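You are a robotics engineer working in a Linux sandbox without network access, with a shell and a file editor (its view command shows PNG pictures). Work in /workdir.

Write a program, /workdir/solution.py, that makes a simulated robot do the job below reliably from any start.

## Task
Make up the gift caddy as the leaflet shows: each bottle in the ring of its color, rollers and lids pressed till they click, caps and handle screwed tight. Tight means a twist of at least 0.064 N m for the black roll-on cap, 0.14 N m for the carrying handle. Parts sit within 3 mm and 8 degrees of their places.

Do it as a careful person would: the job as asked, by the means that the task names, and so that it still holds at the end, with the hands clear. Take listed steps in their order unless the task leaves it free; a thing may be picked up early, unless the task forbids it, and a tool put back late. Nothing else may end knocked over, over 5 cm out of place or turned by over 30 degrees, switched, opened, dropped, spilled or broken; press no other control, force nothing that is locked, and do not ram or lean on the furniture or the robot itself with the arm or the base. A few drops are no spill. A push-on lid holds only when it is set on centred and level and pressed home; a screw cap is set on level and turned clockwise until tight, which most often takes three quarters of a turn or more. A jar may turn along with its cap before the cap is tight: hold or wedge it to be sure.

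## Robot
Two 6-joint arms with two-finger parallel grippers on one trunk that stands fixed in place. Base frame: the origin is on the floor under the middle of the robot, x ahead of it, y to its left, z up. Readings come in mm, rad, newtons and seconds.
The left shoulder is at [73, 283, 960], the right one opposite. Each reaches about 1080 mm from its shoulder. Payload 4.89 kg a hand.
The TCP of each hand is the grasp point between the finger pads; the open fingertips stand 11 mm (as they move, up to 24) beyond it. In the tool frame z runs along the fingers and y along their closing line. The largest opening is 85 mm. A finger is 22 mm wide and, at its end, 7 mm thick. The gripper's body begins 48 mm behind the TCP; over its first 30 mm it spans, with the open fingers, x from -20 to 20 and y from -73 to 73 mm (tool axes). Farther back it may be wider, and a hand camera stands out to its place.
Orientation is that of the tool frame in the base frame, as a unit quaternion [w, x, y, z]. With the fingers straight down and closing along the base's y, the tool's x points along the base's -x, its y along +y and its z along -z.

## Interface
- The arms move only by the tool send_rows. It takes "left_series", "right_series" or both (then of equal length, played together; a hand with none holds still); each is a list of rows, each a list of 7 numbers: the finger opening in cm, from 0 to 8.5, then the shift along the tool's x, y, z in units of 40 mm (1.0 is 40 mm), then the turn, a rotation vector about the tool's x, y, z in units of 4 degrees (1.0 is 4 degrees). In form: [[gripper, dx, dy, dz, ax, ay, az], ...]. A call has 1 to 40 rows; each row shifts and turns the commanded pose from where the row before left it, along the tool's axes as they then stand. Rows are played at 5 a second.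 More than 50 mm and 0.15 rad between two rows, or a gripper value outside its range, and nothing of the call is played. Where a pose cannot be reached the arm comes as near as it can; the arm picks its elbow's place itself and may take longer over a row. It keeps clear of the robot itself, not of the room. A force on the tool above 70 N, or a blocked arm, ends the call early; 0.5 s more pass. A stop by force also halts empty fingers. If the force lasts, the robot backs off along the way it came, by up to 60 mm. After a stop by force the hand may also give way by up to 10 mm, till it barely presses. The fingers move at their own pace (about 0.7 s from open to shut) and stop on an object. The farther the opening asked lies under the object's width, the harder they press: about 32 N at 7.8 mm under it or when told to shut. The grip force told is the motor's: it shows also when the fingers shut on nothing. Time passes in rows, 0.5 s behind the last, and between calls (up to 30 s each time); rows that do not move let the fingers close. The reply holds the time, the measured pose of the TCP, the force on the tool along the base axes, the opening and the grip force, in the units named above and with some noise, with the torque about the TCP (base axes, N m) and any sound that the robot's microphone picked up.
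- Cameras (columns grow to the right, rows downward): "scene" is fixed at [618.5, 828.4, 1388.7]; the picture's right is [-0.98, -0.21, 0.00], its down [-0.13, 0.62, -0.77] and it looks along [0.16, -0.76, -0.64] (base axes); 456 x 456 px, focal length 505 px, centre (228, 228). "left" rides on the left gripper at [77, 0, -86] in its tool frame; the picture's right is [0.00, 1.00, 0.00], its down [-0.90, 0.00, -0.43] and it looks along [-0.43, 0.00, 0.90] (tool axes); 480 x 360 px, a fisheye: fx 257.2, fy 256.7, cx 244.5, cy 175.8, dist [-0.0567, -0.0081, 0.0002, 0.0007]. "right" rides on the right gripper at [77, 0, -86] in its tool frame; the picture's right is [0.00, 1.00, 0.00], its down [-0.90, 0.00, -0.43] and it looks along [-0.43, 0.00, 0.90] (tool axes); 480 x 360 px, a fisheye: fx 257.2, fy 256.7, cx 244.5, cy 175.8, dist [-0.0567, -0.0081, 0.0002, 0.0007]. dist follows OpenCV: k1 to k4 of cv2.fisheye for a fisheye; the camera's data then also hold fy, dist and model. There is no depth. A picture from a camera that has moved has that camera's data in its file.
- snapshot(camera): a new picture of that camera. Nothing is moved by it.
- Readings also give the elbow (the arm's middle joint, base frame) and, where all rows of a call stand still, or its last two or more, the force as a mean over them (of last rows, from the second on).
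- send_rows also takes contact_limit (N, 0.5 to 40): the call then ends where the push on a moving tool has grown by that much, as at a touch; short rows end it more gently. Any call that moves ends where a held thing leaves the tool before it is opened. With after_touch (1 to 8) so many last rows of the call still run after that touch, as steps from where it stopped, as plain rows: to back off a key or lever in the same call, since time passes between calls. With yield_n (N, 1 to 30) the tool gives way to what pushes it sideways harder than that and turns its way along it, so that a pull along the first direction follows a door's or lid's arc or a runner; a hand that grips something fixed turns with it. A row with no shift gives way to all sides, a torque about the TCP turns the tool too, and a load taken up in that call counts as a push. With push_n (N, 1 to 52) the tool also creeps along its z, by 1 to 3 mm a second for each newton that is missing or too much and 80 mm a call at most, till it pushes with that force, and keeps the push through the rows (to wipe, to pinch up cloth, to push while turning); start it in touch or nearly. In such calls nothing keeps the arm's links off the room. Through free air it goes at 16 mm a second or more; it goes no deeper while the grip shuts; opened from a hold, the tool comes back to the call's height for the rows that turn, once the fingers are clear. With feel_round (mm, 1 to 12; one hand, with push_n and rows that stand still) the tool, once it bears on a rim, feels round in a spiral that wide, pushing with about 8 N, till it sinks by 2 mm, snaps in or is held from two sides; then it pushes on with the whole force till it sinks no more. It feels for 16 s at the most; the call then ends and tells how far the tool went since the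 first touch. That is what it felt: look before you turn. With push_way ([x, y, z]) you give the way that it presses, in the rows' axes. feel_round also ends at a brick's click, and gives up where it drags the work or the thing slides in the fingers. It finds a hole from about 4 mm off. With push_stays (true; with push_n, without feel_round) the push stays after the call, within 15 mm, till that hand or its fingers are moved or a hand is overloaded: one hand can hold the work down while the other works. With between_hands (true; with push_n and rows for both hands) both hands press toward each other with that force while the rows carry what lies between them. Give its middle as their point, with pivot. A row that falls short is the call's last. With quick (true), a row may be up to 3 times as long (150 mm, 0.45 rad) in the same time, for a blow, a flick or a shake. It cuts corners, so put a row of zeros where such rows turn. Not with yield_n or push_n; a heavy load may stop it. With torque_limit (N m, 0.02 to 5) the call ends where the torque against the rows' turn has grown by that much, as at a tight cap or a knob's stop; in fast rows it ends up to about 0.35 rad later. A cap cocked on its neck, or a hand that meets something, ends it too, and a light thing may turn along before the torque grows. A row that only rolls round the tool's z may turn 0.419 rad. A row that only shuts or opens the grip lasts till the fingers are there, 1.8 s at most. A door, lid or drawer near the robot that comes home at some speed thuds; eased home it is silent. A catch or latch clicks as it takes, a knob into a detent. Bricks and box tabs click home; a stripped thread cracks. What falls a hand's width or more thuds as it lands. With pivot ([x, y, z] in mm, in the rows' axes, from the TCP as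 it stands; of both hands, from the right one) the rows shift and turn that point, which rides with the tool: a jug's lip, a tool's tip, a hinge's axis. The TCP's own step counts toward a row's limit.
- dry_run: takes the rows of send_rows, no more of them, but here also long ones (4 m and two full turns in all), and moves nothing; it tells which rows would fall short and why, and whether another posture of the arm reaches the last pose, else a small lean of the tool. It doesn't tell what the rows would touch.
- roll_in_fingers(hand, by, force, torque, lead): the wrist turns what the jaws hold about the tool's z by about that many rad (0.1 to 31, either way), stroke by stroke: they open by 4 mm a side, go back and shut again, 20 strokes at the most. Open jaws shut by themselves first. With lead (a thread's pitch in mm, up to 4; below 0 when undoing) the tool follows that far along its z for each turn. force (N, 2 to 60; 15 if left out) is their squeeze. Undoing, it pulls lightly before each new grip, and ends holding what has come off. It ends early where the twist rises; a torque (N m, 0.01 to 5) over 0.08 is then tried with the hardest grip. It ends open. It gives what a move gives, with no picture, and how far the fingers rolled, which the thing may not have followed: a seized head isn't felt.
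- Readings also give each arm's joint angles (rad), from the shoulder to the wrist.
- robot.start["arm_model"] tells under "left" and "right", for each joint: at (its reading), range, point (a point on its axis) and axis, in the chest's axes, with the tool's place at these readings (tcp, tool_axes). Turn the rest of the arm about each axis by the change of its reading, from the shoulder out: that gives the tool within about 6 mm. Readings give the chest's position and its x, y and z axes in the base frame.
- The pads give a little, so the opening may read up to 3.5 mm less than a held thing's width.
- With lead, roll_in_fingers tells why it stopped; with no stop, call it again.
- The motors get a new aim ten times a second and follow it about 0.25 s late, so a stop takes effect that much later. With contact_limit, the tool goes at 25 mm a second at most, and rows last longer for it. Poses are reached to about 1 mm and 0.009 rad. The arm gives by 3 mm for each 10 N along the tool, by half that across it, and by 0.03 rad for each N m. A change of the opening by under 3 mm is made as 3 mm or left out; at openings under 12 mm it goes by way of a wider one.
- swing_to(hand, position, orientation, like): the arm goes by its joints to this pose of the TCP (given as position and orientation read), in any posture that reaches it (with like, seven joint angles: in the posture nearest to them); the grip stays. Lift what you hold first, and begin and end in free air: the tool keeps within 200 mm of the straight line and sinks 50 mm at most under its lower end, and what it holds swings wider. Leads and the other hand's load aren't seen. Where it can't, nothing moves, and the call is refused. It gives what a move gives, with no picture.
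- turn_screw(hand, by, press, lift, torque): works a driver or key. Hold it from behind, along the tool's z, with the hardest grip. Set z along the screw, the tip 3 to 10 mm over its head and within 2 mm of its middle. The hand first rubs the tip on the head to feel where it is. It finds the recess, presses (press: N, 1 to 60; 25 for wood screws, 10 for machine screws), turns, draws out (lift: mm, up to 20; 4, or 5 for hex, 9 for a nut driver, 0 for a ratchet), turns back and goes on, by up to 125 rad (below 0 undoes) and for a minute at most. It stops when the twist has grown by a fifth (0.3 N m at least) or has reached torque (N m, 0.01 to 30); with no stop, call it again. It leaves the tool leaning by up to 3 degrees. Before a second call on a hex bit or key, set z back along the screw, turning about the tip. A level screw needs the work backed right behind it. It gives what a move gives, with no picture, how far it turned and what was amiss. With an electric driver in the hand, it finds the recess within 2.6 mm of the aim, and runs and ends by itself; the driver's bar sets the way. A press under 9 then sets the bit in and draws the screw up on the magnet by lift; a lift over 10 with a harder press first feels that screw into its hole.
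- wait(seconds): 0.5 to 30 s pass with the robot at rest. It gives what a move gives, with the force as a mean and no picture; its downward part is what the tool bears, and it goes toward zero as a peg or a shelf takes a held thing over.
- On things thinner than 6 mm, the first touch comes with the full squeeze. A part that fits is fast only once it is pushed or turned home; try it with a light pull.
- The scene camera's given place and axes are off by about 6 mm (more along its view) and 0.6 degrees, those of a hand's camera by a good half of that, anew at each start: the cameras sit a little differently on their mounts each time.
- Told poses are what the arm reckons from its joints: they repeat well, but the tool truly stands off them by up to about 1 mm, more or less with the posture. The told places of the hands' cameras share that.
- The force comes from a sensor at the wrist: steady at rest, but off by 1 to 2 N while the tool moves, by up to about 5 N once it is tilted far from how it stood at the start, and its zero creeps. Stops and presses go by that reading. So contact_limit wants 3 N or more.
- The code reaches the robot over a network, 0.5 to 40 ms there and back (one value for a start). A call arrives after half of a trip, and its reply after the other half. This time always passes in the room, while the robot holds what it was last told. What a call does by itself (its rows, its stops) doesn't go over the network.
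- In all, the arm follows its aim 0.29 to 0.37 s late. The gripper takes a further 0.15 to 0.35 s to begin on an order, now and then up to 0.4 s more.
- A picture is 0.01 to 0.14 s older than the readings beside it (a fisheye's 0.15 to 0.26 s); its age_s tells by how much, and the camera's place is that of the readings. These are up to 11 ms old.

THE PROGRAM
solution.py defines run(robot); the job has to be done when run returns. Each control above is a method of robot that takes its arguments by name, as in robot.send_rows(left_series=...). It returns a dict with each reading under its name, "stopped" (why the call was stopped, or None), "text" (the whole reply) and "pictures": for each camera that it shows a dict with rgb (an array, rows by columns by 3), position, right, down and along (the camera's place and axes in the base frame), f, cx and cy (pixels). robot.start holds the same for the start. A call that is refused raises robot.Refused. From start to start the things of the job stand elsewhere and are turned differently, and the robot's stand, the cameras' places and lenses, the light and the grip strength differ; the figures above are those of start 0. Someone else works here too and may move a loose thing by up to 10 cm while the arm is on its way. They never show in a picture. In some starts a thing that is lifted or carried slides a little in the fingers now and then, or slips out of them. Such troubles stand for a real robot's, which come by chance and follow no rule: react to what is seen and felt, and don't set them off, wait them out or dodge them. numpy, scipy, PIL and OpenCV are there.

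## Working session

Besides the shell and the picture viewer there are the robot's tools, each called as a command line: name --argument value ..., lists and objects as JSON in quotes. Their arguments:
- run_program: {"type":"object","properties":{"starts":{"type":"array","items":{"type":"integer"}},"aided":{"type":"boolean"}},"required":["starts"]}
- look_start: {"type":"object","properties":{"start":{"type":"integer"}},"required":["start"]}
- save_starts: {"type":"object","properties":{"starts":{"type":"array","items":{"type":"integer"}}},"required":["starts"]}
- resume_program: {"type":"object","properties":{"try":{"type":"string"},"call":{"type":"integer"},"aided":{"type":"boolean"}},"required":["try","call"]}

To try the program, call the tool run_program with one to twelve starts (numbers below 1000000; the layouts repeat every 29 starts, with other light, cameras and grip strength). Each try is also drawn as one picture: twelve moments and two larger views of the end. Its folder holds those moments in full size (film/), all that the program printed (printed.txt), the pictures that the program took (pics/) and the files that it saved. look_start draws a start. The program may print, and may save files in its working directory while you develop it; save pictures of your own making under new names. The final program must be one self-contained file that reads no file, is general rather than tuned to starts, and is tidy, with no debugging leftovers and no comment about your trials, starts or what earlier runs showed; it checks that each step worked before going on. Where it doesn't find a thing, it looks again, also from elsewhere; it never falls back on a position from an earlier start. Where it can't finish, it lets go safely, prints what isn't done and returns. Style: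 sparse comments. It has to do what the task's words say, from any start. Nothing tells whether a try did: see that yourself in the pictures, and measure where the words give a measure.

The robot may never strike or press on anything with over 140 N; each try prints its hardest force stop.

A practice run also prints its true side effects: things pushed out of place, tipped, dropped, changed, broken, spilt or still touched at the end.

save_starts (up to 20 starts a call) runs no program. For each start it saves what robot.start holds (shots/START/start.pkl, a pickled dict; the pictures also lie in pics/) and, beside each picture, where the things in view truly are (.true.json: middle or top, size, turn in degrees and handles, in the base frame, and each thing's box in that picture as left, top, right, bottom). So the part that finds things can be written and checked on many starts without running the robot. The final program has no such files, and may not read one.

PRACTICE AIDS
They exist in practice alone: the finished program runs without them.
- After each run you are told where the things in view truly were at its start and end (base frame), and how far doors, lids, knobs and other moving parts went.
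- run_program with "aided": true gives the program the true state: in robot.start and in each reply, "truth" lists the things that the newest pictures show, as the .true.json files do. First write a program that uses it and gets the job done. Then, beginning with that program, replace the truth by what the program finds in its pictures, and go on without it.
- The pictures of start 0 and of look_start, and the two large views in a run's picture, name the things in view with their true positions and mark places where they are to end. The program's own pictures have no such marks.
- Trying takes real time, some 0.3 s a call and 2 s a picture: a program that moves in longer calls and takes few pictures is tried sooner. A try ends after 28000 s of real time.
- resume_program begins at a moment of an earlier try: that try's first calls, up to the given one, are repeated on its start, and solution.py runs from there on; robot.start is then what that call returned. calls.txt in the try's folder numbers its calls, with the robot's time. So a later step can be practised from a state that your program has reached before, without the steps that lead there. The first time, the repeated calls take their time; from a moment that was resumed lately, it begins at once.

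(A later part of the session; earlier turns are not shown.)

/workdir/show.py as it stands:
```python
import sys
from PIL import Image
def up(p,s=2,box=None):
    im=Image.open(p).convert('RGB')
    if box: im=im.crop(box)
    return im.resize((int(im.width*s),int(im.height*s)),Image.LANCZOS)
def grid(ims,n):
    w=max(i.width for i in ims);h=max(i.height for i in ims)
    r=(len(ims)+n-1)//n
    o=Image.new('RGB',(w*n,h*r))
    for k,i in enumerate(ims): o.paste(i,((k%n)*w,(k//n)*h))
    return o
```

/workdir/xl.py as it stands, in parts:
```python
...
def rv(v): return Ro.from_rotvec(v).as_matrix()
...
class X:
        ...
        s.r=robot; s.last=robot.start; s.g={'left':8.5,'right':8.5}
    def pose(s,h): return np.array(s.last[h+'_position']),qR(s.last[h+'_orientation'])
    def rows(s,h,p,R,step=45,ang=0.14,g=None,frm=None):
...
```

View /workdir/v/a.png

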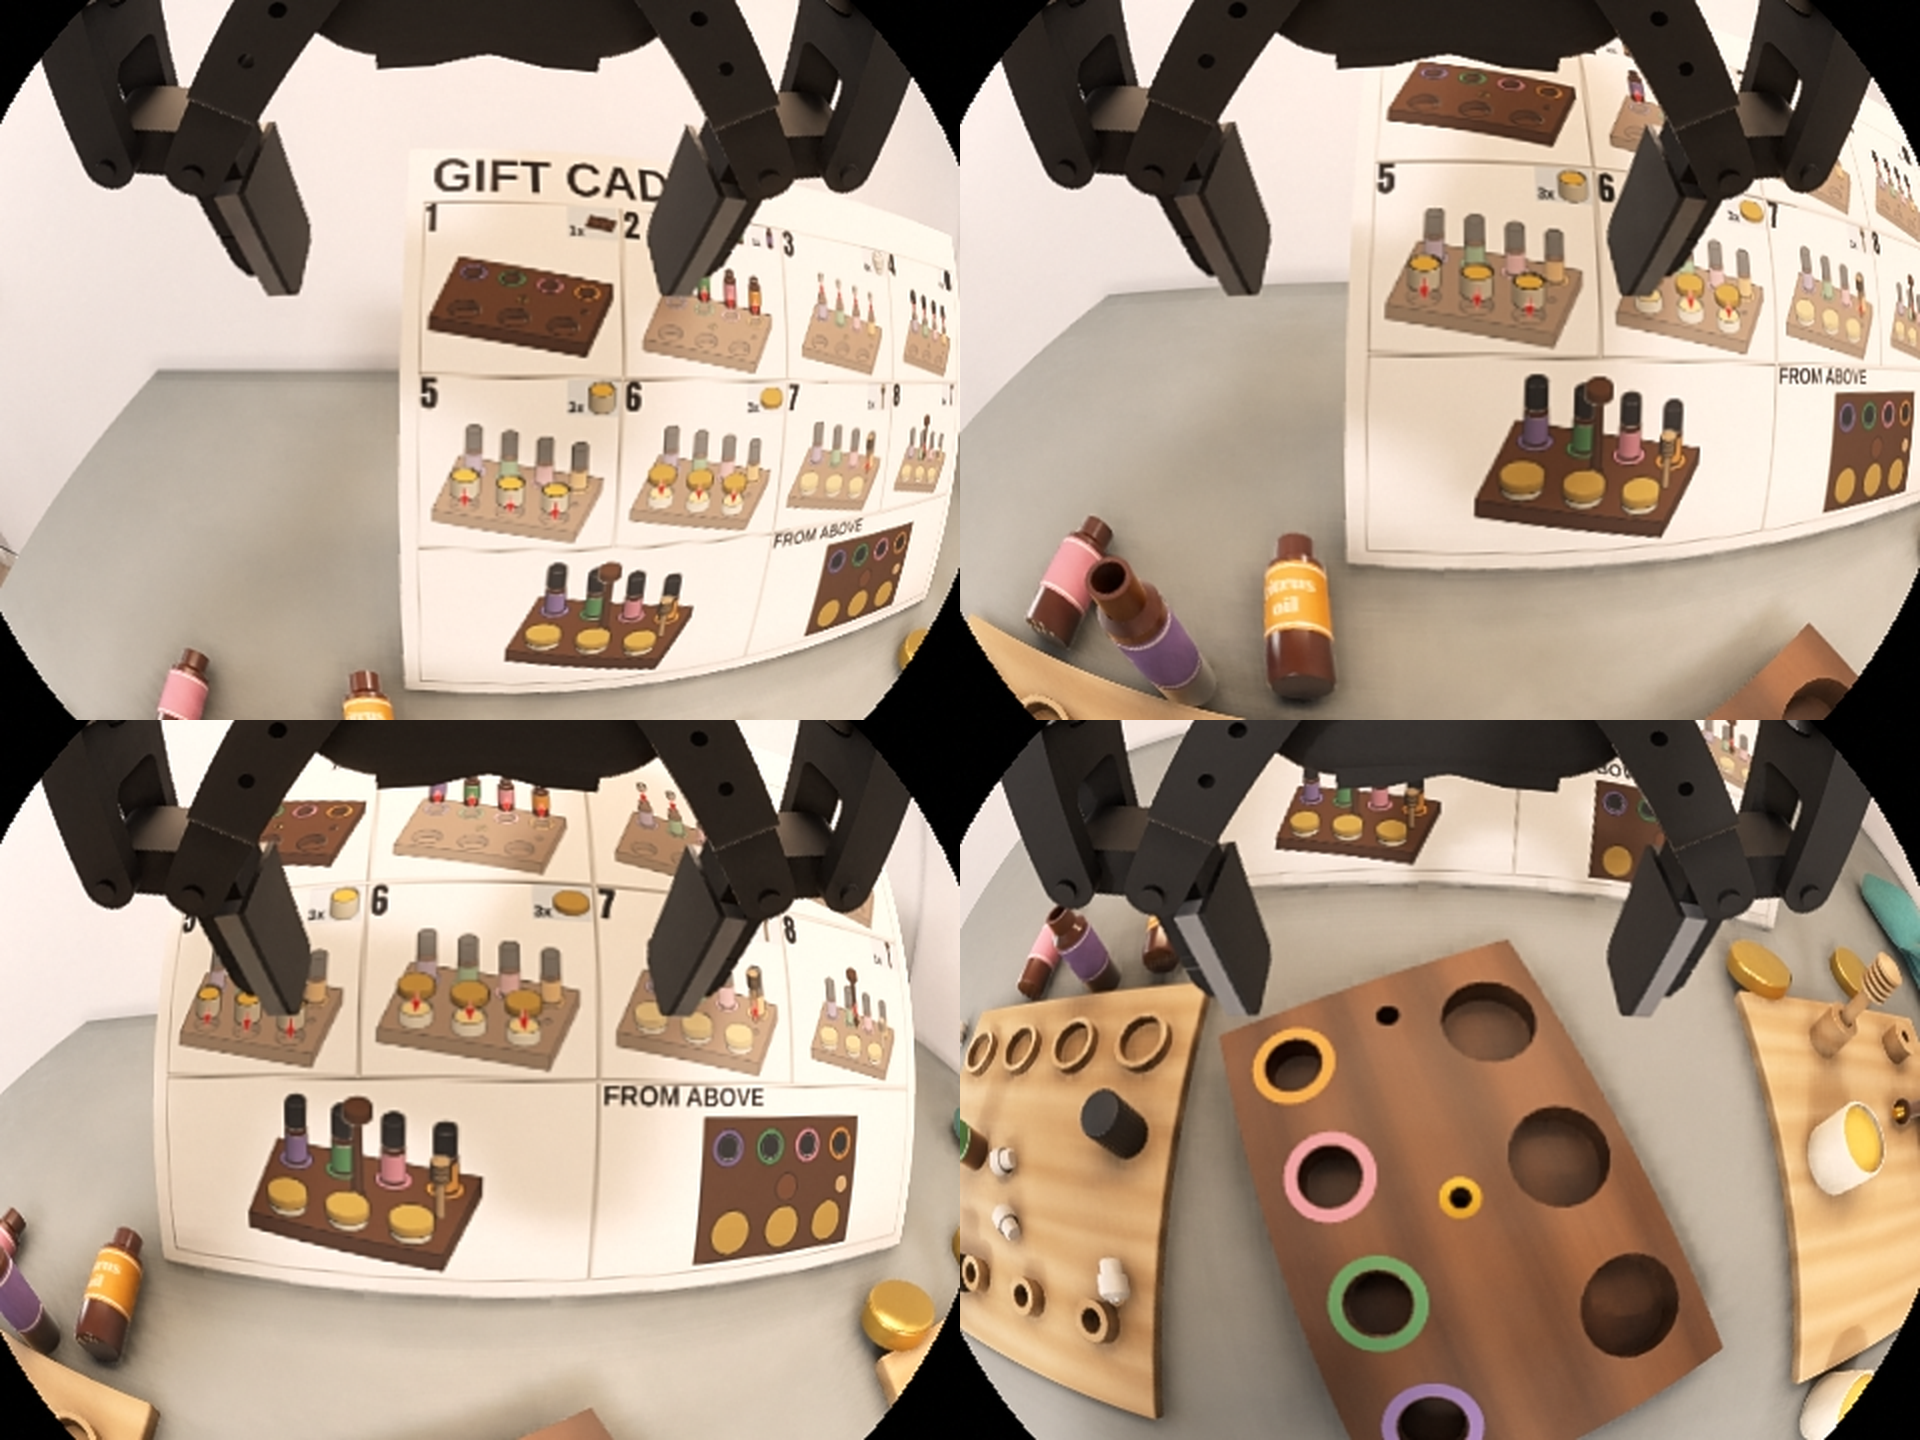

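View /workdir/v/b.png

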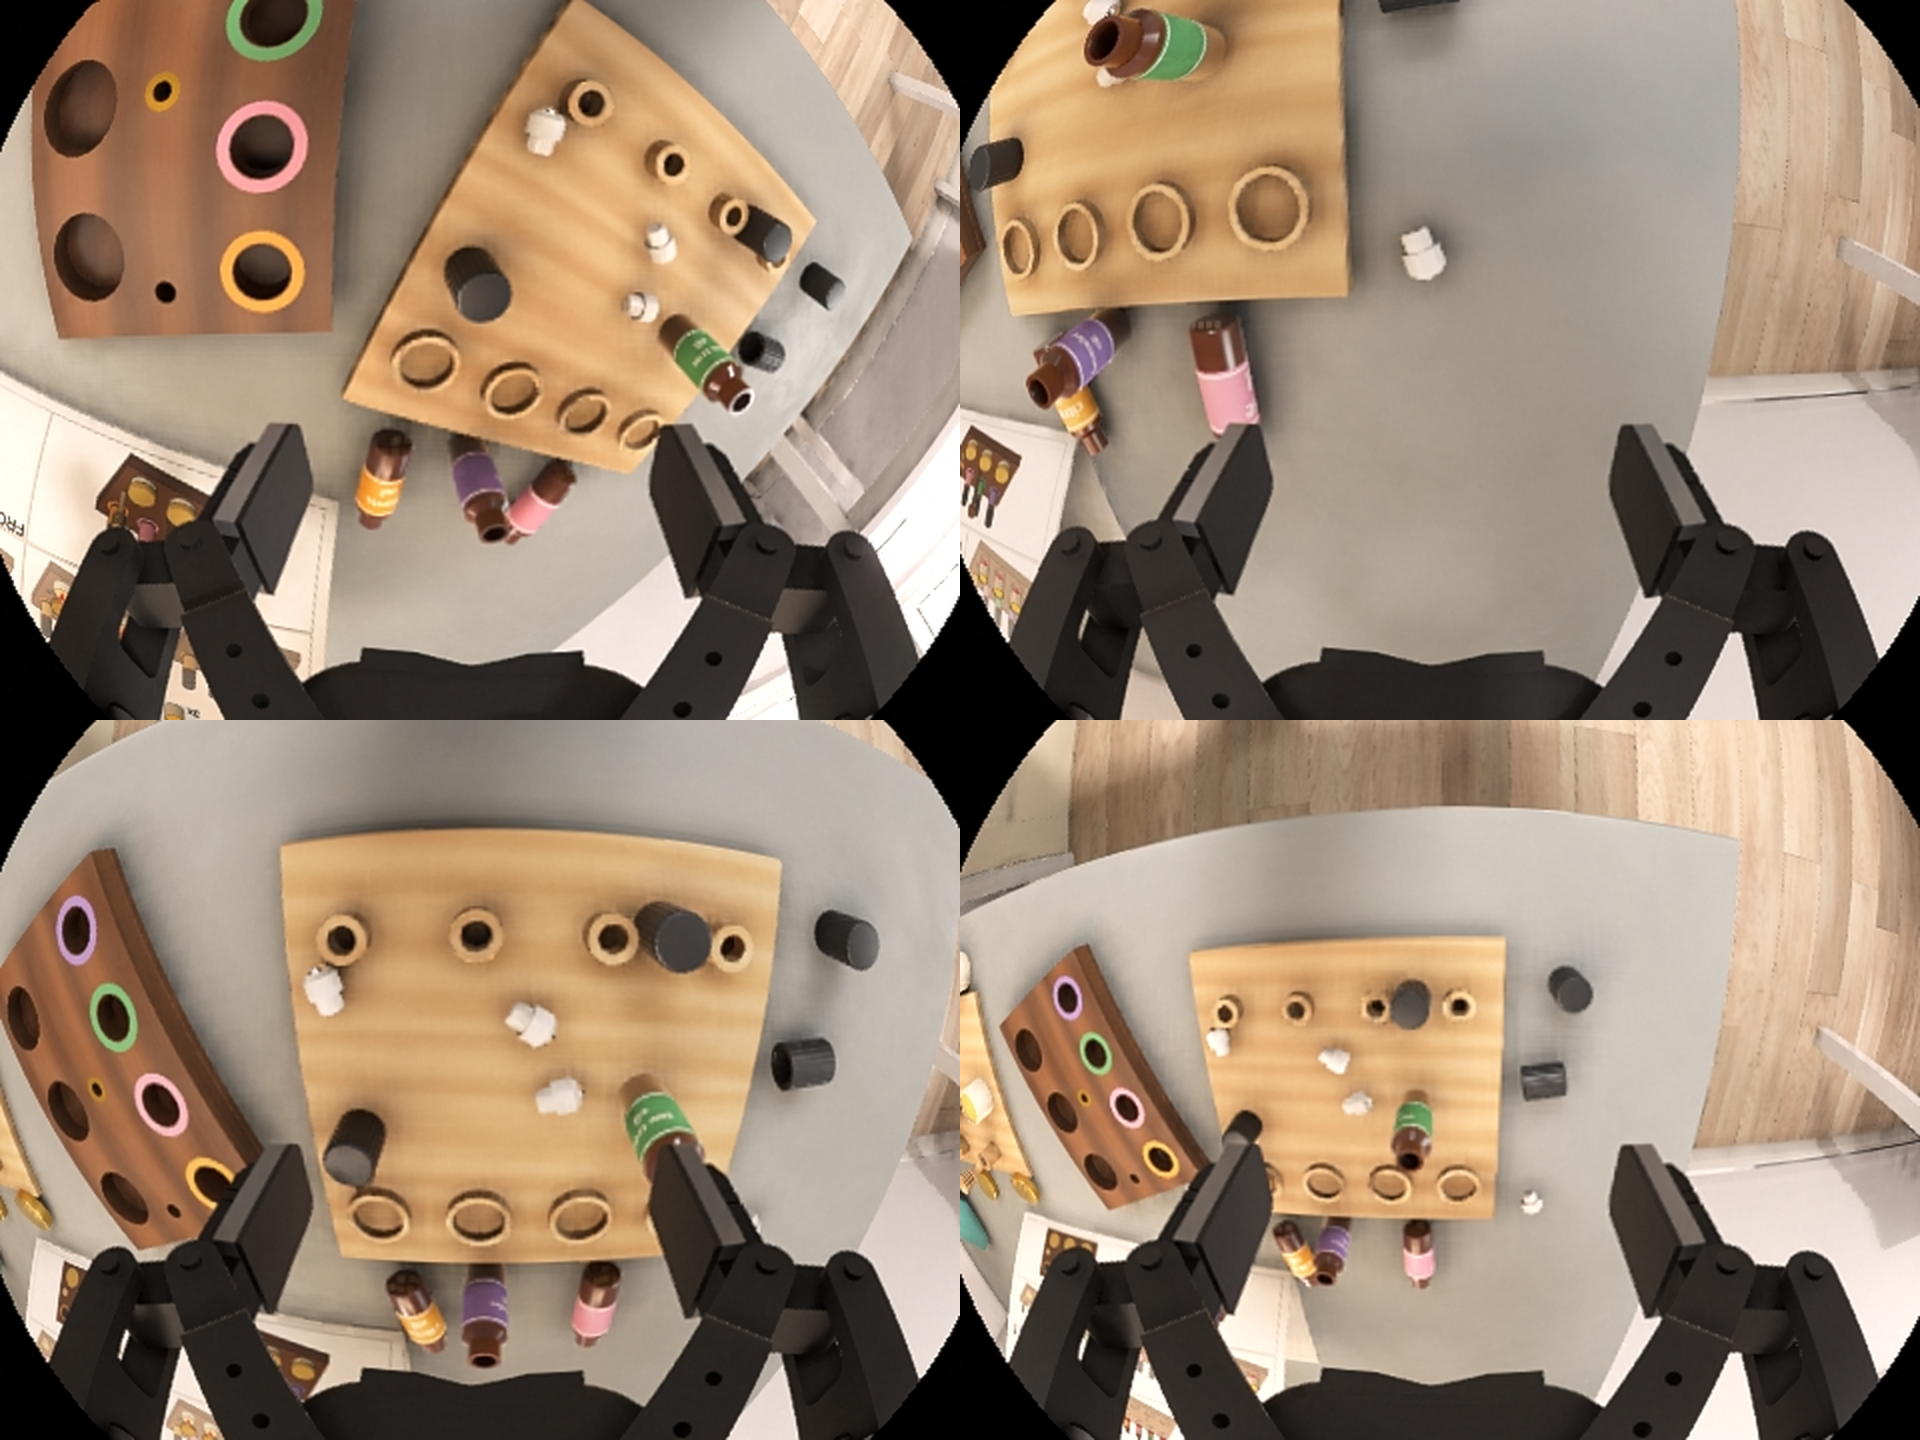

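View /workdir/v/c.png

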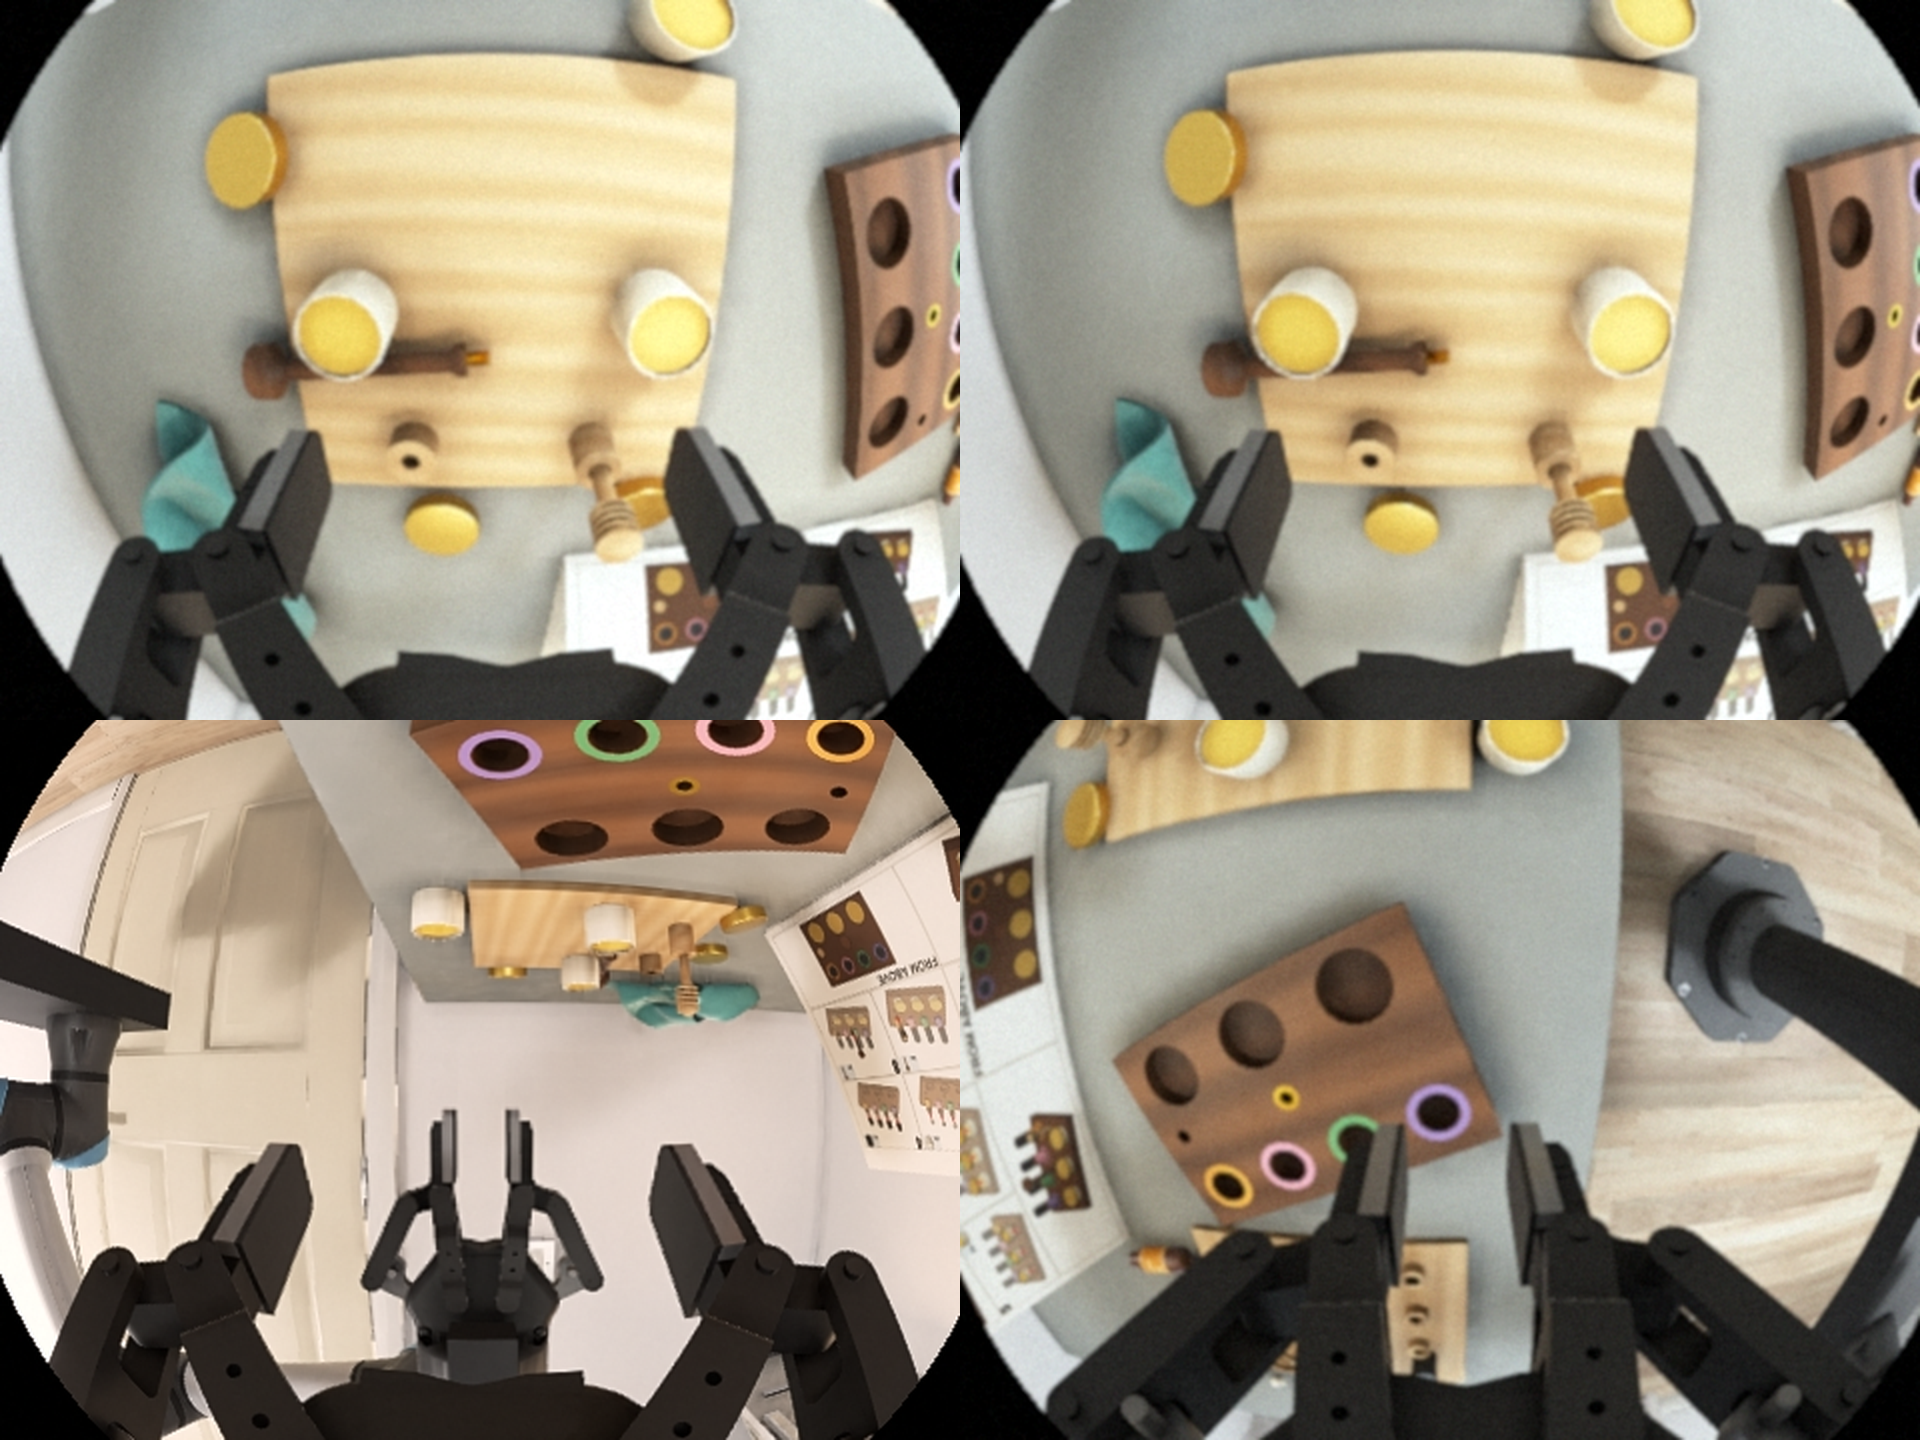

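```bash
cd /workdir; cat > cam.py <<'E'
import numpy as np, json, cv2
from PIL import Image
class Cam:
    def __init__(s,d,rgb=None):
        s.p=np.array(d['position'],float); M=np.array([d['right'],d['down'],d['along']],float).T
        u,_,v=np.linalg.svd(M); s.R=u@v
        s.f=np.array([d['f'],d.get('fy',d['f'])]); s.c=np.array([d['cx'],d['cy']]); s.k=d.get('dist'); s.rgb=rgb if rgb is not None else d.get('rgb')
    def proj(s,P):
        q=(np.asarray(P,float)-s.p)@s.R
        if s.k is None: return q[...,:2]/q[...,2:]*s.f+s.c
        r=np.hypot(q[...,0],q[...,1])+1e-9; t=np.arctan2(r,q[...,2]); t2=t*t; k=s.k
        td=t*(1+t2*(k[0]+t2*(k[1]+t2*(k[2]+t2*k[3]))))
        return q[...,:2]*(td/r)[...,None]*s.f+s.c
    def ray(s,uv):
        m=(np.asarray(uv,float)-s.c)/s.f
        if s.k is None:
            d=np.concatenate([m,np.ones_like(m[...,:1])],-1); d/=np.linalg.norm(d,axis=-1,keepdims=True); return d@s.R.T
        td=np.linalg.norm(m,axis=-1)+1e-9; t=td.copy(); k=s.k
        for _ in range(12):
            t2=t*t; t=td/(1+t2*(k[0]+t2*(k[1]+t2*(k[2]+t2*k[3]))))
        return np.concatenate([m*(np.sin(t)/td)[...,None],np.cos(t)[...,None]],-1)@s.R.T
    def hit(s,uv,z):
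        d=s.ray(uv); return s.p+d*((z-s.p[2])/d[...,2])[...,None]
    def plane(s,o,ex,ey,w,h,res):
        X,Y=np.meshgrid(np.arange(-w,w,res),np.arange(-h,h,res))
        uv=s.proj(np.array(o)+X[...,None]*np.array(ex)+Y[...,None]*np.array(ey)).astype(np.float32)
        return cv2.remap(s.rgb,uv[...,0],uv[...,1],cv2.INTER_CUBIC)
def load(p): return Cam(json.load(open(p.replace('.png','.json'))),np.array(Image.open(p).convert('RGB')))
def gridlines(im,w,h,res,step=10):
    im=im.copy(); o=im.copy()
    for x in range(-int(w//step)*step,int(w)+1,step):
        c=int(round((x+w)/res)); cv2.line(o,(c,0),(c,im.shape[0]),(0,0,255) if x else (255,0,0),1); cv2.putText(im,str(x),(c+1,10),0,.33,(0,0,255))
    for y in range(-int(h//step)*step,int(h)+1,step):
        c=int(round((y+h)/res)); cv2.line(o,(0,c),(im.shape[1],c),(0,0,255) if y else (255,0,0),1); cv2.putText(im,str(y),(1,c-1),0,.33,(0,0,255))
    return cv2.addWeighted(im,.75,o,.25,0)
E
python3 - <<'E'
from cam import *
from show import *
a=np.radians(22-90);ex=np.array([np.cos(a),np.sin(a),0]);ey=np.array([np.sin(a),-np.cos(a),0])
a=np.radians(22);ex=np.array([np.cos(a),np.sin(a),0]);ey=np.array([np.sin(a),-np.cos(a),0])
ims=[]
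for n in ['011_left','014_left','055_right','042_right']:
    c=load(f'runs/005_start1/pics/{n}.png')
    ims.append(Image.fromarray(gridlines(c.plane([804,-29,765],ex,ey,125,90,.27),125,90,.27)))
grid(ims,2).save('v/a.png')
E
```

```text
(no output)
```

View /workdir/v/a.png

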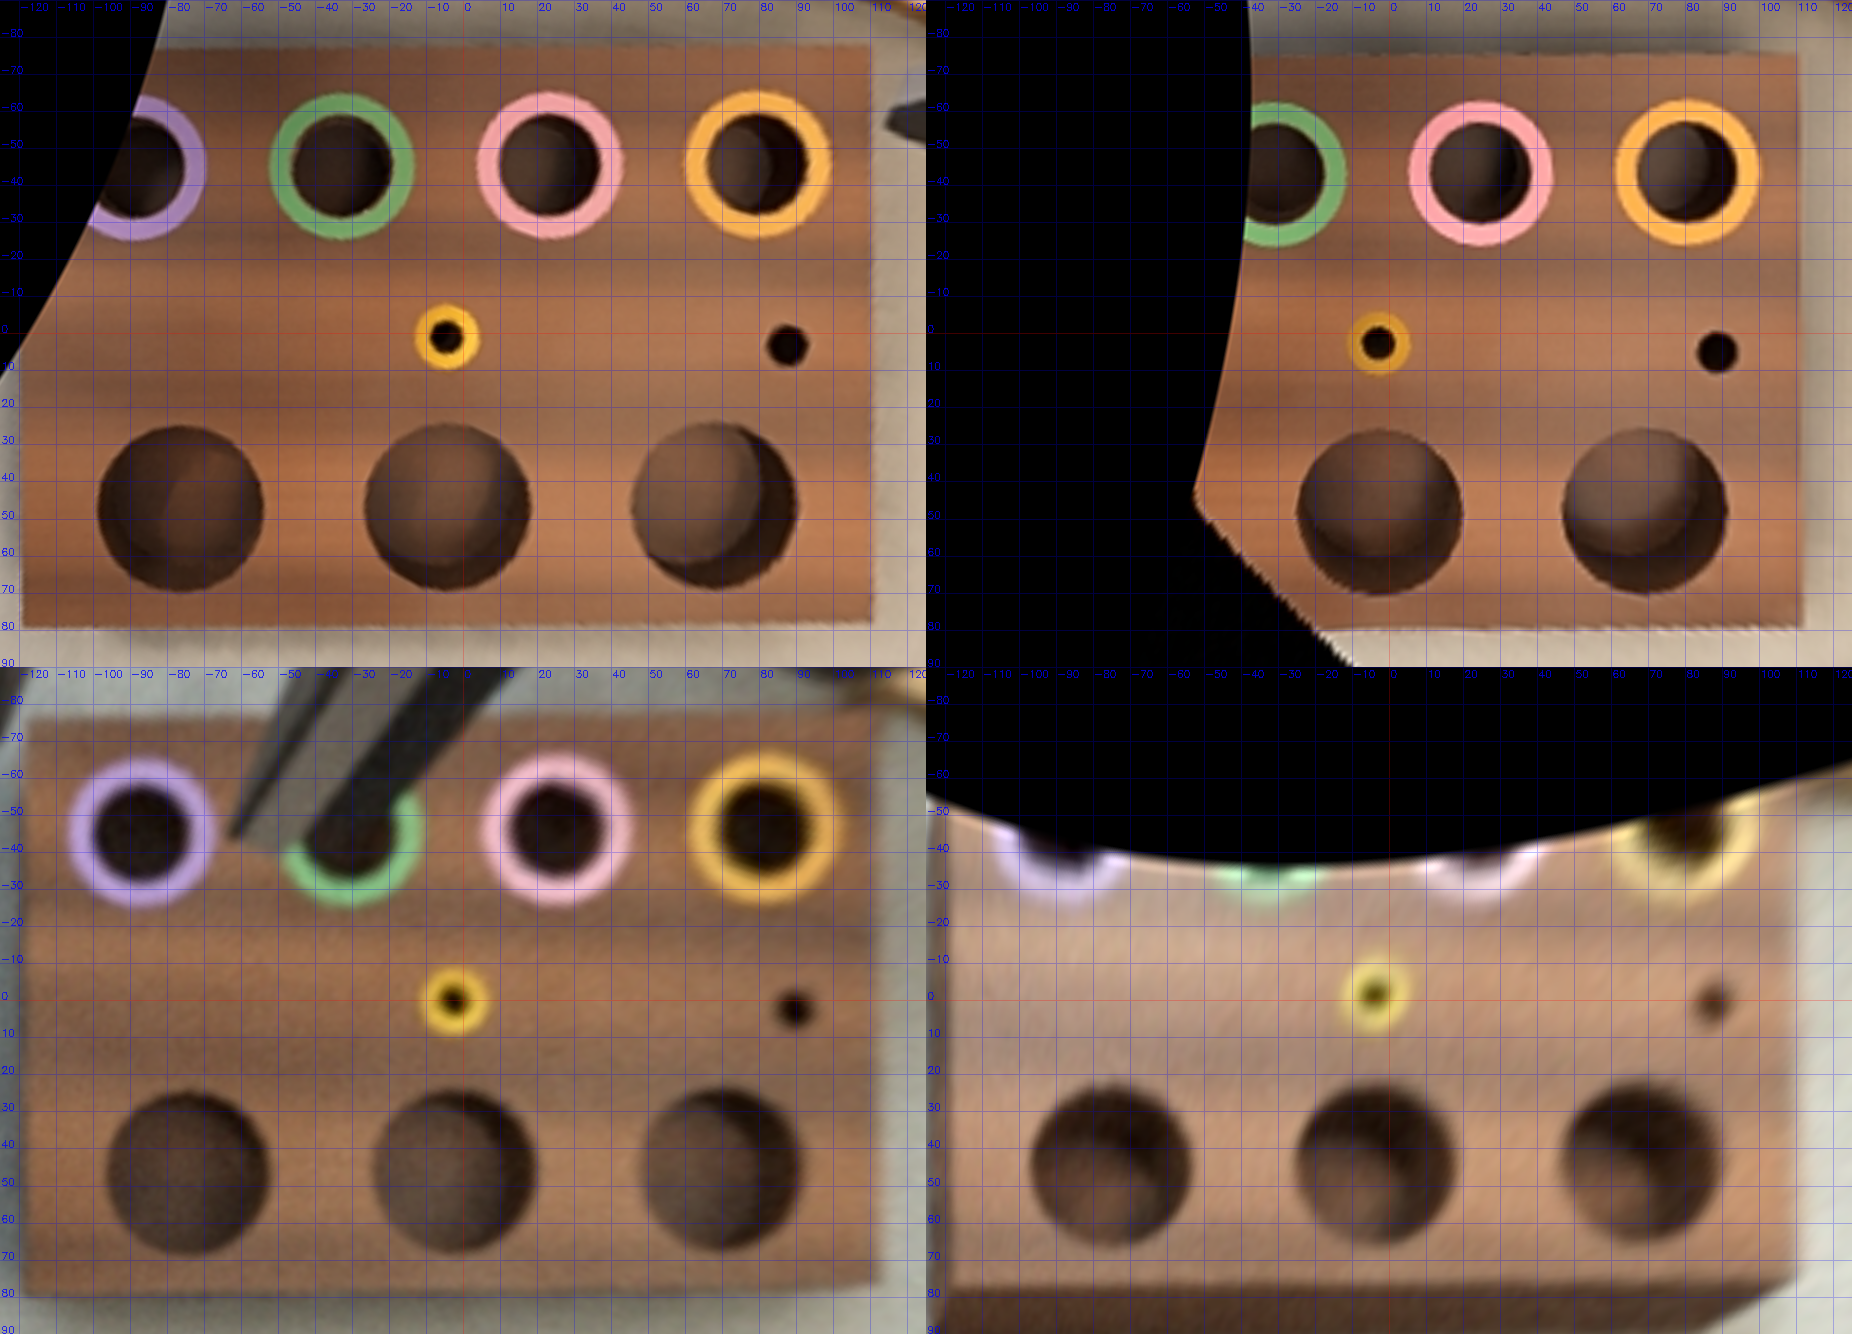

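run_program --starts '[1]' --aided true

```text
start 1: the program ran to its end; ended at 120 s after 78 calls; force stops 0; side effects: none; picture: runs/006_start1/film.png
truly, at the start (base frame, mm): caddy block middle [804.0, -29.0, 752.0], turned 22.0 degrees; lavender roll-on bottle middle [942.0, 200.0, 777.0], turned -156.0 degrees; tea tree roll-on bottle middle [812.0, 277.0, 787.0], turned -39.0 degrees; rose roll-on bottle middle [974.0, 273.0, 753.0], turned 90.0 degrees; citrus roll-on bottle middle [981.0, 156.0, 753.0], turned -79.0 degrees; honey balm pot middle [813.0, -250.0, 767.0], turned -90.0 degrees; honey balm pot middle [661.0, -243.0, 757.0], turned 75.0 degrees; honey balm pot middle [813.0, -400.0, 767.0], turned -90.0 degrees; small honey dipper middle [893.0, -275.0, 794.0], turned -90.0 degrees; ball roller middle [911.0, 372.0, 748.0], turned -161.0 degrees; black roll-on cap middle [792.0, 371.0, 753.0], turned 8.0 degrees; ball roller middle [808.0, 235.0, 758.0], turned -165.0 degrees; black roll-on cap middle [721.0, 384.0, 755.0], turned 59.0 degrees; ball roller middle [772.0, 221.0, 758.0], turned -32.0 degrees; black roll-on cap middle [729.0, 277.0, 765.0], turned 168.0 degrees; ball roller middle [755.0, 130.0, 758.0], turned -73.0 degrees
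truly, at the end (base frame, mm): caddy block middle [804.0, -29.0, 752.0], turned 22.0 degrees; lavender roll-on bottle middle [942.0, 200.0, 777.0], turned -156.0 degrees; tea tree roll-on bottle middle [812.0, 277.0, 787.0], turned -39.0 degrees; rose roll-on bottle middle [974.0, 273.0, 753.0], turned 90.0 degrees; citrus roll-on bottle middle [981.0, 156.0, 753.0], turned -79.0 degrees; honey balm pot middle [813.0, -250.0, 767.0], turned -90.0 degrees; honey balm pot middle [661.0, -243.0, 757.0], turned 75.0 degrees; honey balm pot middle [813.0, -400.0, 767.0], turned -90.0 degrees; small honey dipper middle [893.0, -275.0, 794.0], turned -90.0 degrees; ball roller middle [911.0, 372.0, 748.0], turned -161.0 degrees; black roll-on cap middle [792.0, 371.0, 753.0], turned 8.0 degrees; ball roller middle [808.0, 235.0, 758.0], turned -165.0 degrees; black roll-on cap middle [721.0, 384.0, 755.0], turned 59.0 degrees; ball roller middle [772.0, 221.0, 758.0], turned -32.0 degrees; black roll-on cap middle [729.0, 277.0, 765.0], turned 168.0 degrees; ball roller middle [755.0, 130.0, 758.0], turned -73.0 degrees
  -332.2  875.9] -> [870.0, -332.3, 876.5] stop None pics [] dt 3.8 F [0.1, -0.4, -0.5] w 85.3
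go right [ 822.5 -350.   867.9] -> [822.3, -349.4, 867.7] stop None pics [] dt 2.3 F [0.1, -0.1, -0.5] w 85.3
go right [ 700 -330 1000] -> [698.9, -330.0, 1000.5] stop None pics [] dt 1.5 F [0.1, 0.6, -0.7] w 85.3
go left [690 520 790] -> [690.2, 519.8, 789.6] stop None pics [] dt 2.1 F [-0.5, -0.3, -0.5] w 85.3
go left [690 520 740] -> [689.8, 519.4, 750.5] stop stopped in row 2 (left hand): the force on the tool changed by as much as was asked; the commanded pose now lies on the row's line, as far along as the tool got pics [] dt 1.8 F [-0.6, 0.1, 0.6] w 85.3
t: 108.5
left_position: [689.8, 519.4, 750.5]
left_orientation: [-0.002, 0.0, 1.0, -0.002]
left_force: [-0.6, 0.1, 0.6]
left_torque: [-0.01, -0.05, -0.03]
left_gripper_width: 85.3
left_grasp_force: 0.2
left_joint angles: [-0.368, 0.682, 0.0, 1.747, 2.424, 1.569, -0.37]
left_elbow: [313.0, 509.9, 129
[689.8, 519.3, 750.6] [-0.86, 0.25, 0.16]
go left [690 520 790] -> [690.0, 520.3, 790.2] stop None pics [] dt 1.2 F [-0.5, -0.5, -0.5] w 25.9
go left [690 520 740] -> [689.7, 520.2, 763.9] stop stopped in row 2 (left hand): the force on the tool changed by as much as was asked; the commanded pose now lies on the row's line, as far along as the tool got pics [] dt 1.3 F [-0.6, -0.3, 1.1] w 25.9
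t: 113.4
left_position: [689.7, 520.2, 763.9]
left_orientation: [0.001, 0.001, 1.0, 0.0]
left_force: [-0.6, -0.3, 1.1]
left_torque: [0.06, -0.07, -0.01]
left_gripper_width: 25.9
left_grasp_force: 0.0
left_joint angles: [-0.37, 0.658, 0.0, 1.749, 2.407, 1.569, -0.372]
left_elbow: [305.0, 506.9, 1296.
[689.6, 520.2, 763.9] [-0.72, -0.29, 0.42]
go left [690 520 790] -> [690.3, 520.0, 789.7] stop None pics [] dt 1.7 F [-0.5, -0.4, -0.3] w 0.0
go left [690 520 740] -> [690.1, 520.0, 764.1] stop stopped in row 2 (left hand): the force on the tool changed by as much as was asked; the commanded pose now lies on the row's line, as far along as the tool got pics [] dt 1.7 F [-0.4, -0.6, 1.1] w 0.0
t: 118.2
left_position: [690.1, 520.0, 764.1]
left_orientation: [0.0, 0.001, 1.0, 0.0]
left_force: [-0.4, -0.6, 1.1]
left_torque: [0.06, -0.03, 0.0]
left_gripper_width: 0.0
left_grasp_force: 27.9
left_joint angles: [-0.37, 0.658, 0.0, 1.745, 2.405, 1.571, -0.37]
left_elbow: [305.1, 507.1, 1296.0]
ri
[690.0, 520.0, 764.1] [-0.46, -0.44, 0.36]
go left [690 520 800] -> [689.7, 520.2, 799.6] stop None pics [] dt 1.0 F [-0.7, 0.2, -1.0] w 0.0
```

```bash
cd /workdir; ls runs/006_start1 | head; python3 - <<'E'
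import pickle,numpy as np
L=pickle.load(open('runs/006_start1/log.pkl','rb'))
print(len(L))
seen={}
for d in L:
    T=d['truth']
    things=T if isinstance(T,list) else T
    for t in (things or []):
        seen[(t['name'],tuple(t['centre']))]=t
print(type(L[0]['truth']), L[0].keys())
for k in sorted(seen): print({a:b for a,b in seen[k].items() if a!='box'})
E
```

```text
calls.txt
film
film.png
log.pkl
pics
printed.txt
solution.py
32
<class 'list'> dict_keys(['position', 'right', 'down', 'along', 'f', 'cx', 'cy', 'fy', 'dist', 'model', 'age_s', 'rgb', 'hand', 'tag', 'truth', 'state'])
{'name': 'ball roller', 'centre': [755.0, 130.0, 758.0], 'size': [16.0, 16.0, 22.0], 'yaw': -73.0, 'tilt': 90, 'foot_top_z': [749.0, 767.0]}
{'name': 'ball roller', 'centre': [772.0, 221.0, 758.0], 'size': [16.0, 16.0, 22.0], 'yaw': -32.0, 'tilt': 90, 'foot_top_z': [749.0, 767.0]}
{'name': 'ball roller', 'centre': [808.0, 235.0, 758.0], 'size': [16.0, 16.0, 22.0], 'yaw': -165.0, 'tilt': 90, 'foot_top_z': [747.0, 769.0]}
{'name': 'ball roller', 'centre': [911.0, 372.0, 748.0], 'size': [16.0, 16.0, 22.0], 'yaw': -161.0, 'tilt': 90, 'foot_top_z': [740.0, 756.0]}
{'name': 'black roll-on cap', 'centre': [721.0, 384.0, 755.0], 'size': [26.0, 26.0, 31.0], 'yaw': 59.0, 'tilt': 0, 'foot_top_z': [740.0, 771.0]}
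{'name': 'black roll-on cap', 'centre': [729.0, 277.0, 765.0], 'size': [26.0, 26.0, 31.0], 'yaw': 168.0, 'tilt': 0, 'foot_top_z': [750.0, 781.0]}
{'name': 'black roll-on cap', 'centre': [792.0, 371.0, 753.0], 'size': [26.0, 26.0, 31.0], 'yaw': 8.0, 'tilt': 90, 'foot_top_z': [734.0, 771.0]}
{'name': 'caddy block', 'centre': [804.0, -29.0, 752.0], 'size': [230.0, 156.0, 25.0], 'yaw': 22.0, 'tilt': 0, 'foot_top_z': [740.0, 765.0]}
{'name': 'citrus roll-on bottle', 'centre': [981.0, 156.0, 753.0], 'size': [26.0, 26.0, 74.0], 'yaw': -79.0, 'tilt': 90, 'foot_top_z': [737.0, 768.0]}
{'name': 'honey balm pot', 'centre': [661.0, -243.0, 757.0], 'size': [44.0, 44.0, 35.0], 'yaw': 75.0, 'tilt': 0, 'foot_top_z': [740.0, 775.0]}
{'name': 'honey balm pot', 'centre': [813.0, -400.0, 767.0], 'size': [44.0, 44.0, 35.0], 'yaw': -90.0, 'tilt': 0, 'foot_top_z': [750.0, 785.0]}
{'name': 'honey balm pot', 'centre': [813.0, -250.0, 767.0], 'size': [44.0, 44.0, 35.0], 'yaw': -90.0, 'tilt': 0, 'foot_top_z': [750.0, 785.0]}
{'name': 'lavender roll-on bottle', 'centre': [942.0, 200.0, 777.0], 'size': [26.0, 26.0, 74.0], 'yaw': -156.0, 'tilt': 0, 'foot_top_z': [740.0, 814.0]}
{'name': 'rose roll-on bottle', 'centre': [974.0, 273.0, 753.0], 'size': [26.0, 26.0, 74.0], 'yaw': 90.0, 'tilt': 90, 'foot_top_z': [736.0, 770.0]}
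{'name': 'small honey dipper', 'centre': [893.0, -275.0, 794.0], 'size': [22.0, 22.0, 89.0], 'yaw': -90.0, 'tilt': 0, 'foot_top_z': [750.0, 839.0]}
{'name': 'tea tree roll-on bottle', 'centre': [812.0, 277.0, 787.0], 'size': [26.0, 26.0, 74.0], 'yaw': -39.0, 'tilt': 0, 'foot_top_z': [750.0, 824.0]}
```

```bash
cd /workdir; cat > cal1.py <<'E'
import pickle,numpy as np,cv2,sys
from cam import *
from xl import qR,rv
from scipy.optimize import least_squares
from scipy.ndimage import map_coordinates,gaussian_filter1d
L=[d for d in pickle.load(open('runs/006_start1/log.pkl','rb')) if d['tag']=='caddy']
F=np.array([[-84,46],[-28,46],[28,46],[84,46],[0,0],[92,-2],[-72,-46],[0,-46],[72,-46]],float); RAD=[13.6]*4+[4.3,5.7]+[22.6]*3
def world(c,F): a=c[2];return np.c_[c[0]+F[:,0]*np.cos(a)-F[:,1]*np.sin(a),c[1]+F[:,0]*np.sin(a)+F[:,1]*np.cos(a),np.full(len(F),c[3] if len(c)>3 else 765)]
c0=[800.5,-31,np.radians(22)]
obs=[]
for i,d in enumerate(L):
    cam=Cam(d); g=np.log(cam.rgb.astype(float).mean(2)+20)
    for j,P in enumerate(world(c0,F)):
        P=P.copy();ok=True
        for it,w in enumerate((4,2.5,1.5)):
            a=np.arange(48)/48*2*np.pi; n=np.c_[np.cos(a),np.sin(a),0*a]; r=np.arange(max(RAD[j]-w-1,.5),RAD[j]+w+1,.1)
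            uv=cam.proj(P+n[:,None]*r[None,:,None])
            if uv[...,0].min()<3 or uv[...,0].max()>476 or uv[...,1].min()<3 or uv[...,1].max()>350: ok=False;break
            v=gaussian_filter1d(map_coordinates(g,[uv[...,1],uv[...,0]],order=1),4,axis=1,order=1); k=v[:,8:-8].argmax(1)+8; rr=r[k]
            A=np.c_[n[:,:2],np.ones(48)];W=np.ones(48)
            for _ in range(8): s=np.linalg.lstsq(A*W[:,None],rr*W,rcond=None)[0]; e=rr-A@s; W=1/np.sqrt(1+(e/.3)**2)
            P[:2]+=s[:2]
        if ok and np.percentile(abs(e),85)<.45: obs.append((i,j,cam.proj(P),s[2]))
print(len(obs))
for j in range(9): print(j,[round(np.median([o[3] for o in obs if o[1]==j and L[o[0]]['hand']==h]),2) for h in('left','right')])
def cams(x):
    out=[]
    for d in L:
        c=Cam(d);k=4+(0 if d['hand']=='left' else 6)
        c.p=c.p+c.R@x[k:k+3];c.R=c.R@rv(x[k+3:k+6]/200);out.append(c)
    return out
def res(x,free):
    C=cams(x);W=world([x[0],x[1],x[2]/100,x[3]],F+x[16:].reshape(9,2))
    return np.r_[np.concatenate([C[i].proj(W[j])-uv for i,j,uv,_ in obs]),x[4:16]*.02,x[16:]*(.3 if free else 100)]
for free in(0,1):
    s=least_squares(res,np.r_[800.5,-31,np.radians(22)*100,765,np.zeros(30)],args=(free,),loss='soft_l1',f_scale=.5)
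    x=s.x;print(np.round(x[:4],2),np.degrees(x[2]/100));print(np.round(x[4:16].reshape(2,6),2));print(np.round(F+x[16:].reshape(9,2),2).tolist());print('rms',np.sqrt(np.mean(s.fun[:2*len(obs)]**2)))
C=cams(x);W=world([x[0],x[1],x[2]/100,x[3]],F+x[16:].reshape(9,2))
for i,d in enumerate(L):
    e=np.array([C[i].hit(uv,x[3])-W[j] for ii,j,uv,_ in obs if ii==i])
    if len(e): print(d['hand'],len(e),np.round(e.mean(0)[:2],2),np.round(e.std(0)[:2],2),d['state'][d['hand']+'_joint angles'])
pickle.dump(x,open('cal006.pkl','wb'))
E
python3 cal1.py
```

```text
184
0 [np.float64(13.33), np.float64(12.63)]
1 [np.float64(13.38), np.float64(12.82)]
2 [np.float64(13.37), np.float64(12.68)]
3 [np.float64(13.32), np.float64(12.68)]
4 [np.float64(3.89), np.float64(3.18)]
5 [np.float64(4.76), np.float64(4.24)]
6 [np.float64(22.2), np.float64(21.87)]
7 [np.float64(22.3), np.float64(21.88)]
8 [np.float64(22.22), np.float64(21.9)]
[803.42 -29.02  39.21 764.21] 22.46792450568272
[[ 2.53  2.42  2.25 -0.28  0.22 -0.79]
 [-2.65  1.57  0.54  0.31  1.08 -0.04]]
[[-84.0, 46.0], [-28.0, 46.0], [28.0, 46.0], [84.0, 46.0], [0.0, 0.0], [92.0, -2.0], [-72.0, -46.0], [0.0, -46.0], [72.0, -46.0]]
rms 0.3434979478905493
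[803.43 -29.06  39.09 764.21] 22.39768298293967
[[ 2.57  2.34  2.54 -0.33  0.17 -0.7 ]
 [-2.51  1.57  0.86  0.35  0.95  0.07]]
[[-83.94, 45.88], [-28.04, 46.03], [27.93, 46.11], [83.79, 46.18], [0.06, 0.08], [92.09, -2.84], [-71.71, -46.02], [0.07, -45.81], [71.77, -45.68]]
rms 0.2530370496563713
left 8 [0.17 0.06] [0.12 0.11] [0.384, 1.066, 0.0, 0.489, 1.555, 1.571, 0.384]
left 8 [0.23 0.17] [0.13 0.06] [0.379, 1.145, 0.0, 0.48, 1.627, 1.571, 0.379]
left 9 [0.21 0.21] [0.09 0.16] [0.396, 1.126, 0.0, 0.471, 1.597, 1.569, -0.471]
left 8 [0.02 0.28] [0.1  0.08] [0.408, 1.08, 0.0, 0.559, 1.639, 1.569, -1.342]
left 3 [ 0.18 -0.03] [0.06 0.06] [0.405, 1.016, 0.0, 0.684, 1.7, 1.571, -2.21]
left 4 [0.34 0.31] [0.05 0.04] [0.531, 0.899, 0.0, 1.03, 2.108, 1.873, -2.117]
left 7 [0.18 0.18] [0.14 0.12] [0.443, 0.831, 0.0, 1.166, 2.316, 1.716, 0.421]
left 8 [0.46 0.27] [0.16 0.06] [0.37, 1.058, 0.0, 0.604, 1.662, 1.576, 1.239]
left 7 [0.43 0.04] [0.15 0.07] [0.372, 1.011, 0.0, 0.695, 1.702, 1.574, 2.122]
left 2 [0.48 0.16] [0.03 0.  ] [0.36, 0.735, 0.0, 1.384, 2.464, 1.508, 2.985]
left 8 [ 0.32 -0.15] [0.08 0.15] [0.188, 0.86, 0.0, 1.114, 2.061, 1.147, 1.778]
left 7 [-0.12  0.24] [0.34 0.1 ] [0.349, 0.641, 0.0, 1.559, 2.714, 1.485, -0.148]
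right 9 [ 0.05 -0.11] [0.12 0.08] [0.321, 0.948, 0.0, 0.716, 1.662, 1.571, 0.321]
right 8 [ 0.01 -0.14] [0.15 0.05] [0.314, 1.031, 0.0, 0.705, 1.737, 1.571, 0.314]
right 8 [-0.2   0.08] [0.15 0.11] [0.335, 1.0, 0.0, 0.714, 1.716, 1.571, -0.536]
right 9 [-0.25 -0.3 ] [0.1  0.11] [0.344, 0.965, 0.0, 0.78, 1.747, 1.569, -1.401]
right 9 [-0.25 -0.18] [0.15 0.11] [0.339, 0.92, 0.0, 0.869, 1.785, 1.569, -2.283]
right 9 [-0.19 -0.23] [0.11 0.1 ] [0.468, 0.813, 0.0, 1.196, 2.208, 1.864, -2.185]
right 8 [-0.34  0.05] [0.22 0.06] [0.37, 0.759, 0.0, 1.302, 2.388, 1.693, 0.353]
right 9 [-0.29 -0.12] [0.08 0.2 ] [0.304, 0.962, 0.0, 0.787, 1.747, 1.573, 1.18]
right 9 [-0.15 -0.13] [0.14 0.17] [0.304, 0.911, 0.0, 0.887, 1.801, 1.567, 2.053]
right 9 [-0.18 -0.02] [0.09 0.07] [0.281, 0.675, 0.0, 1.491, 2.506, 1.485, 2.915]
right 9 [-0.3  -0.04] [0.13 0.14] [0.113, 0.815, 0.0, 1.189, 2.054, 1.141, 1.698]
right 9 [ 0.01 -0.04] [0.3  0.21] [0.262, 0.586, 0.0, 1.651, 2.747, 1.443, -0.229]
```

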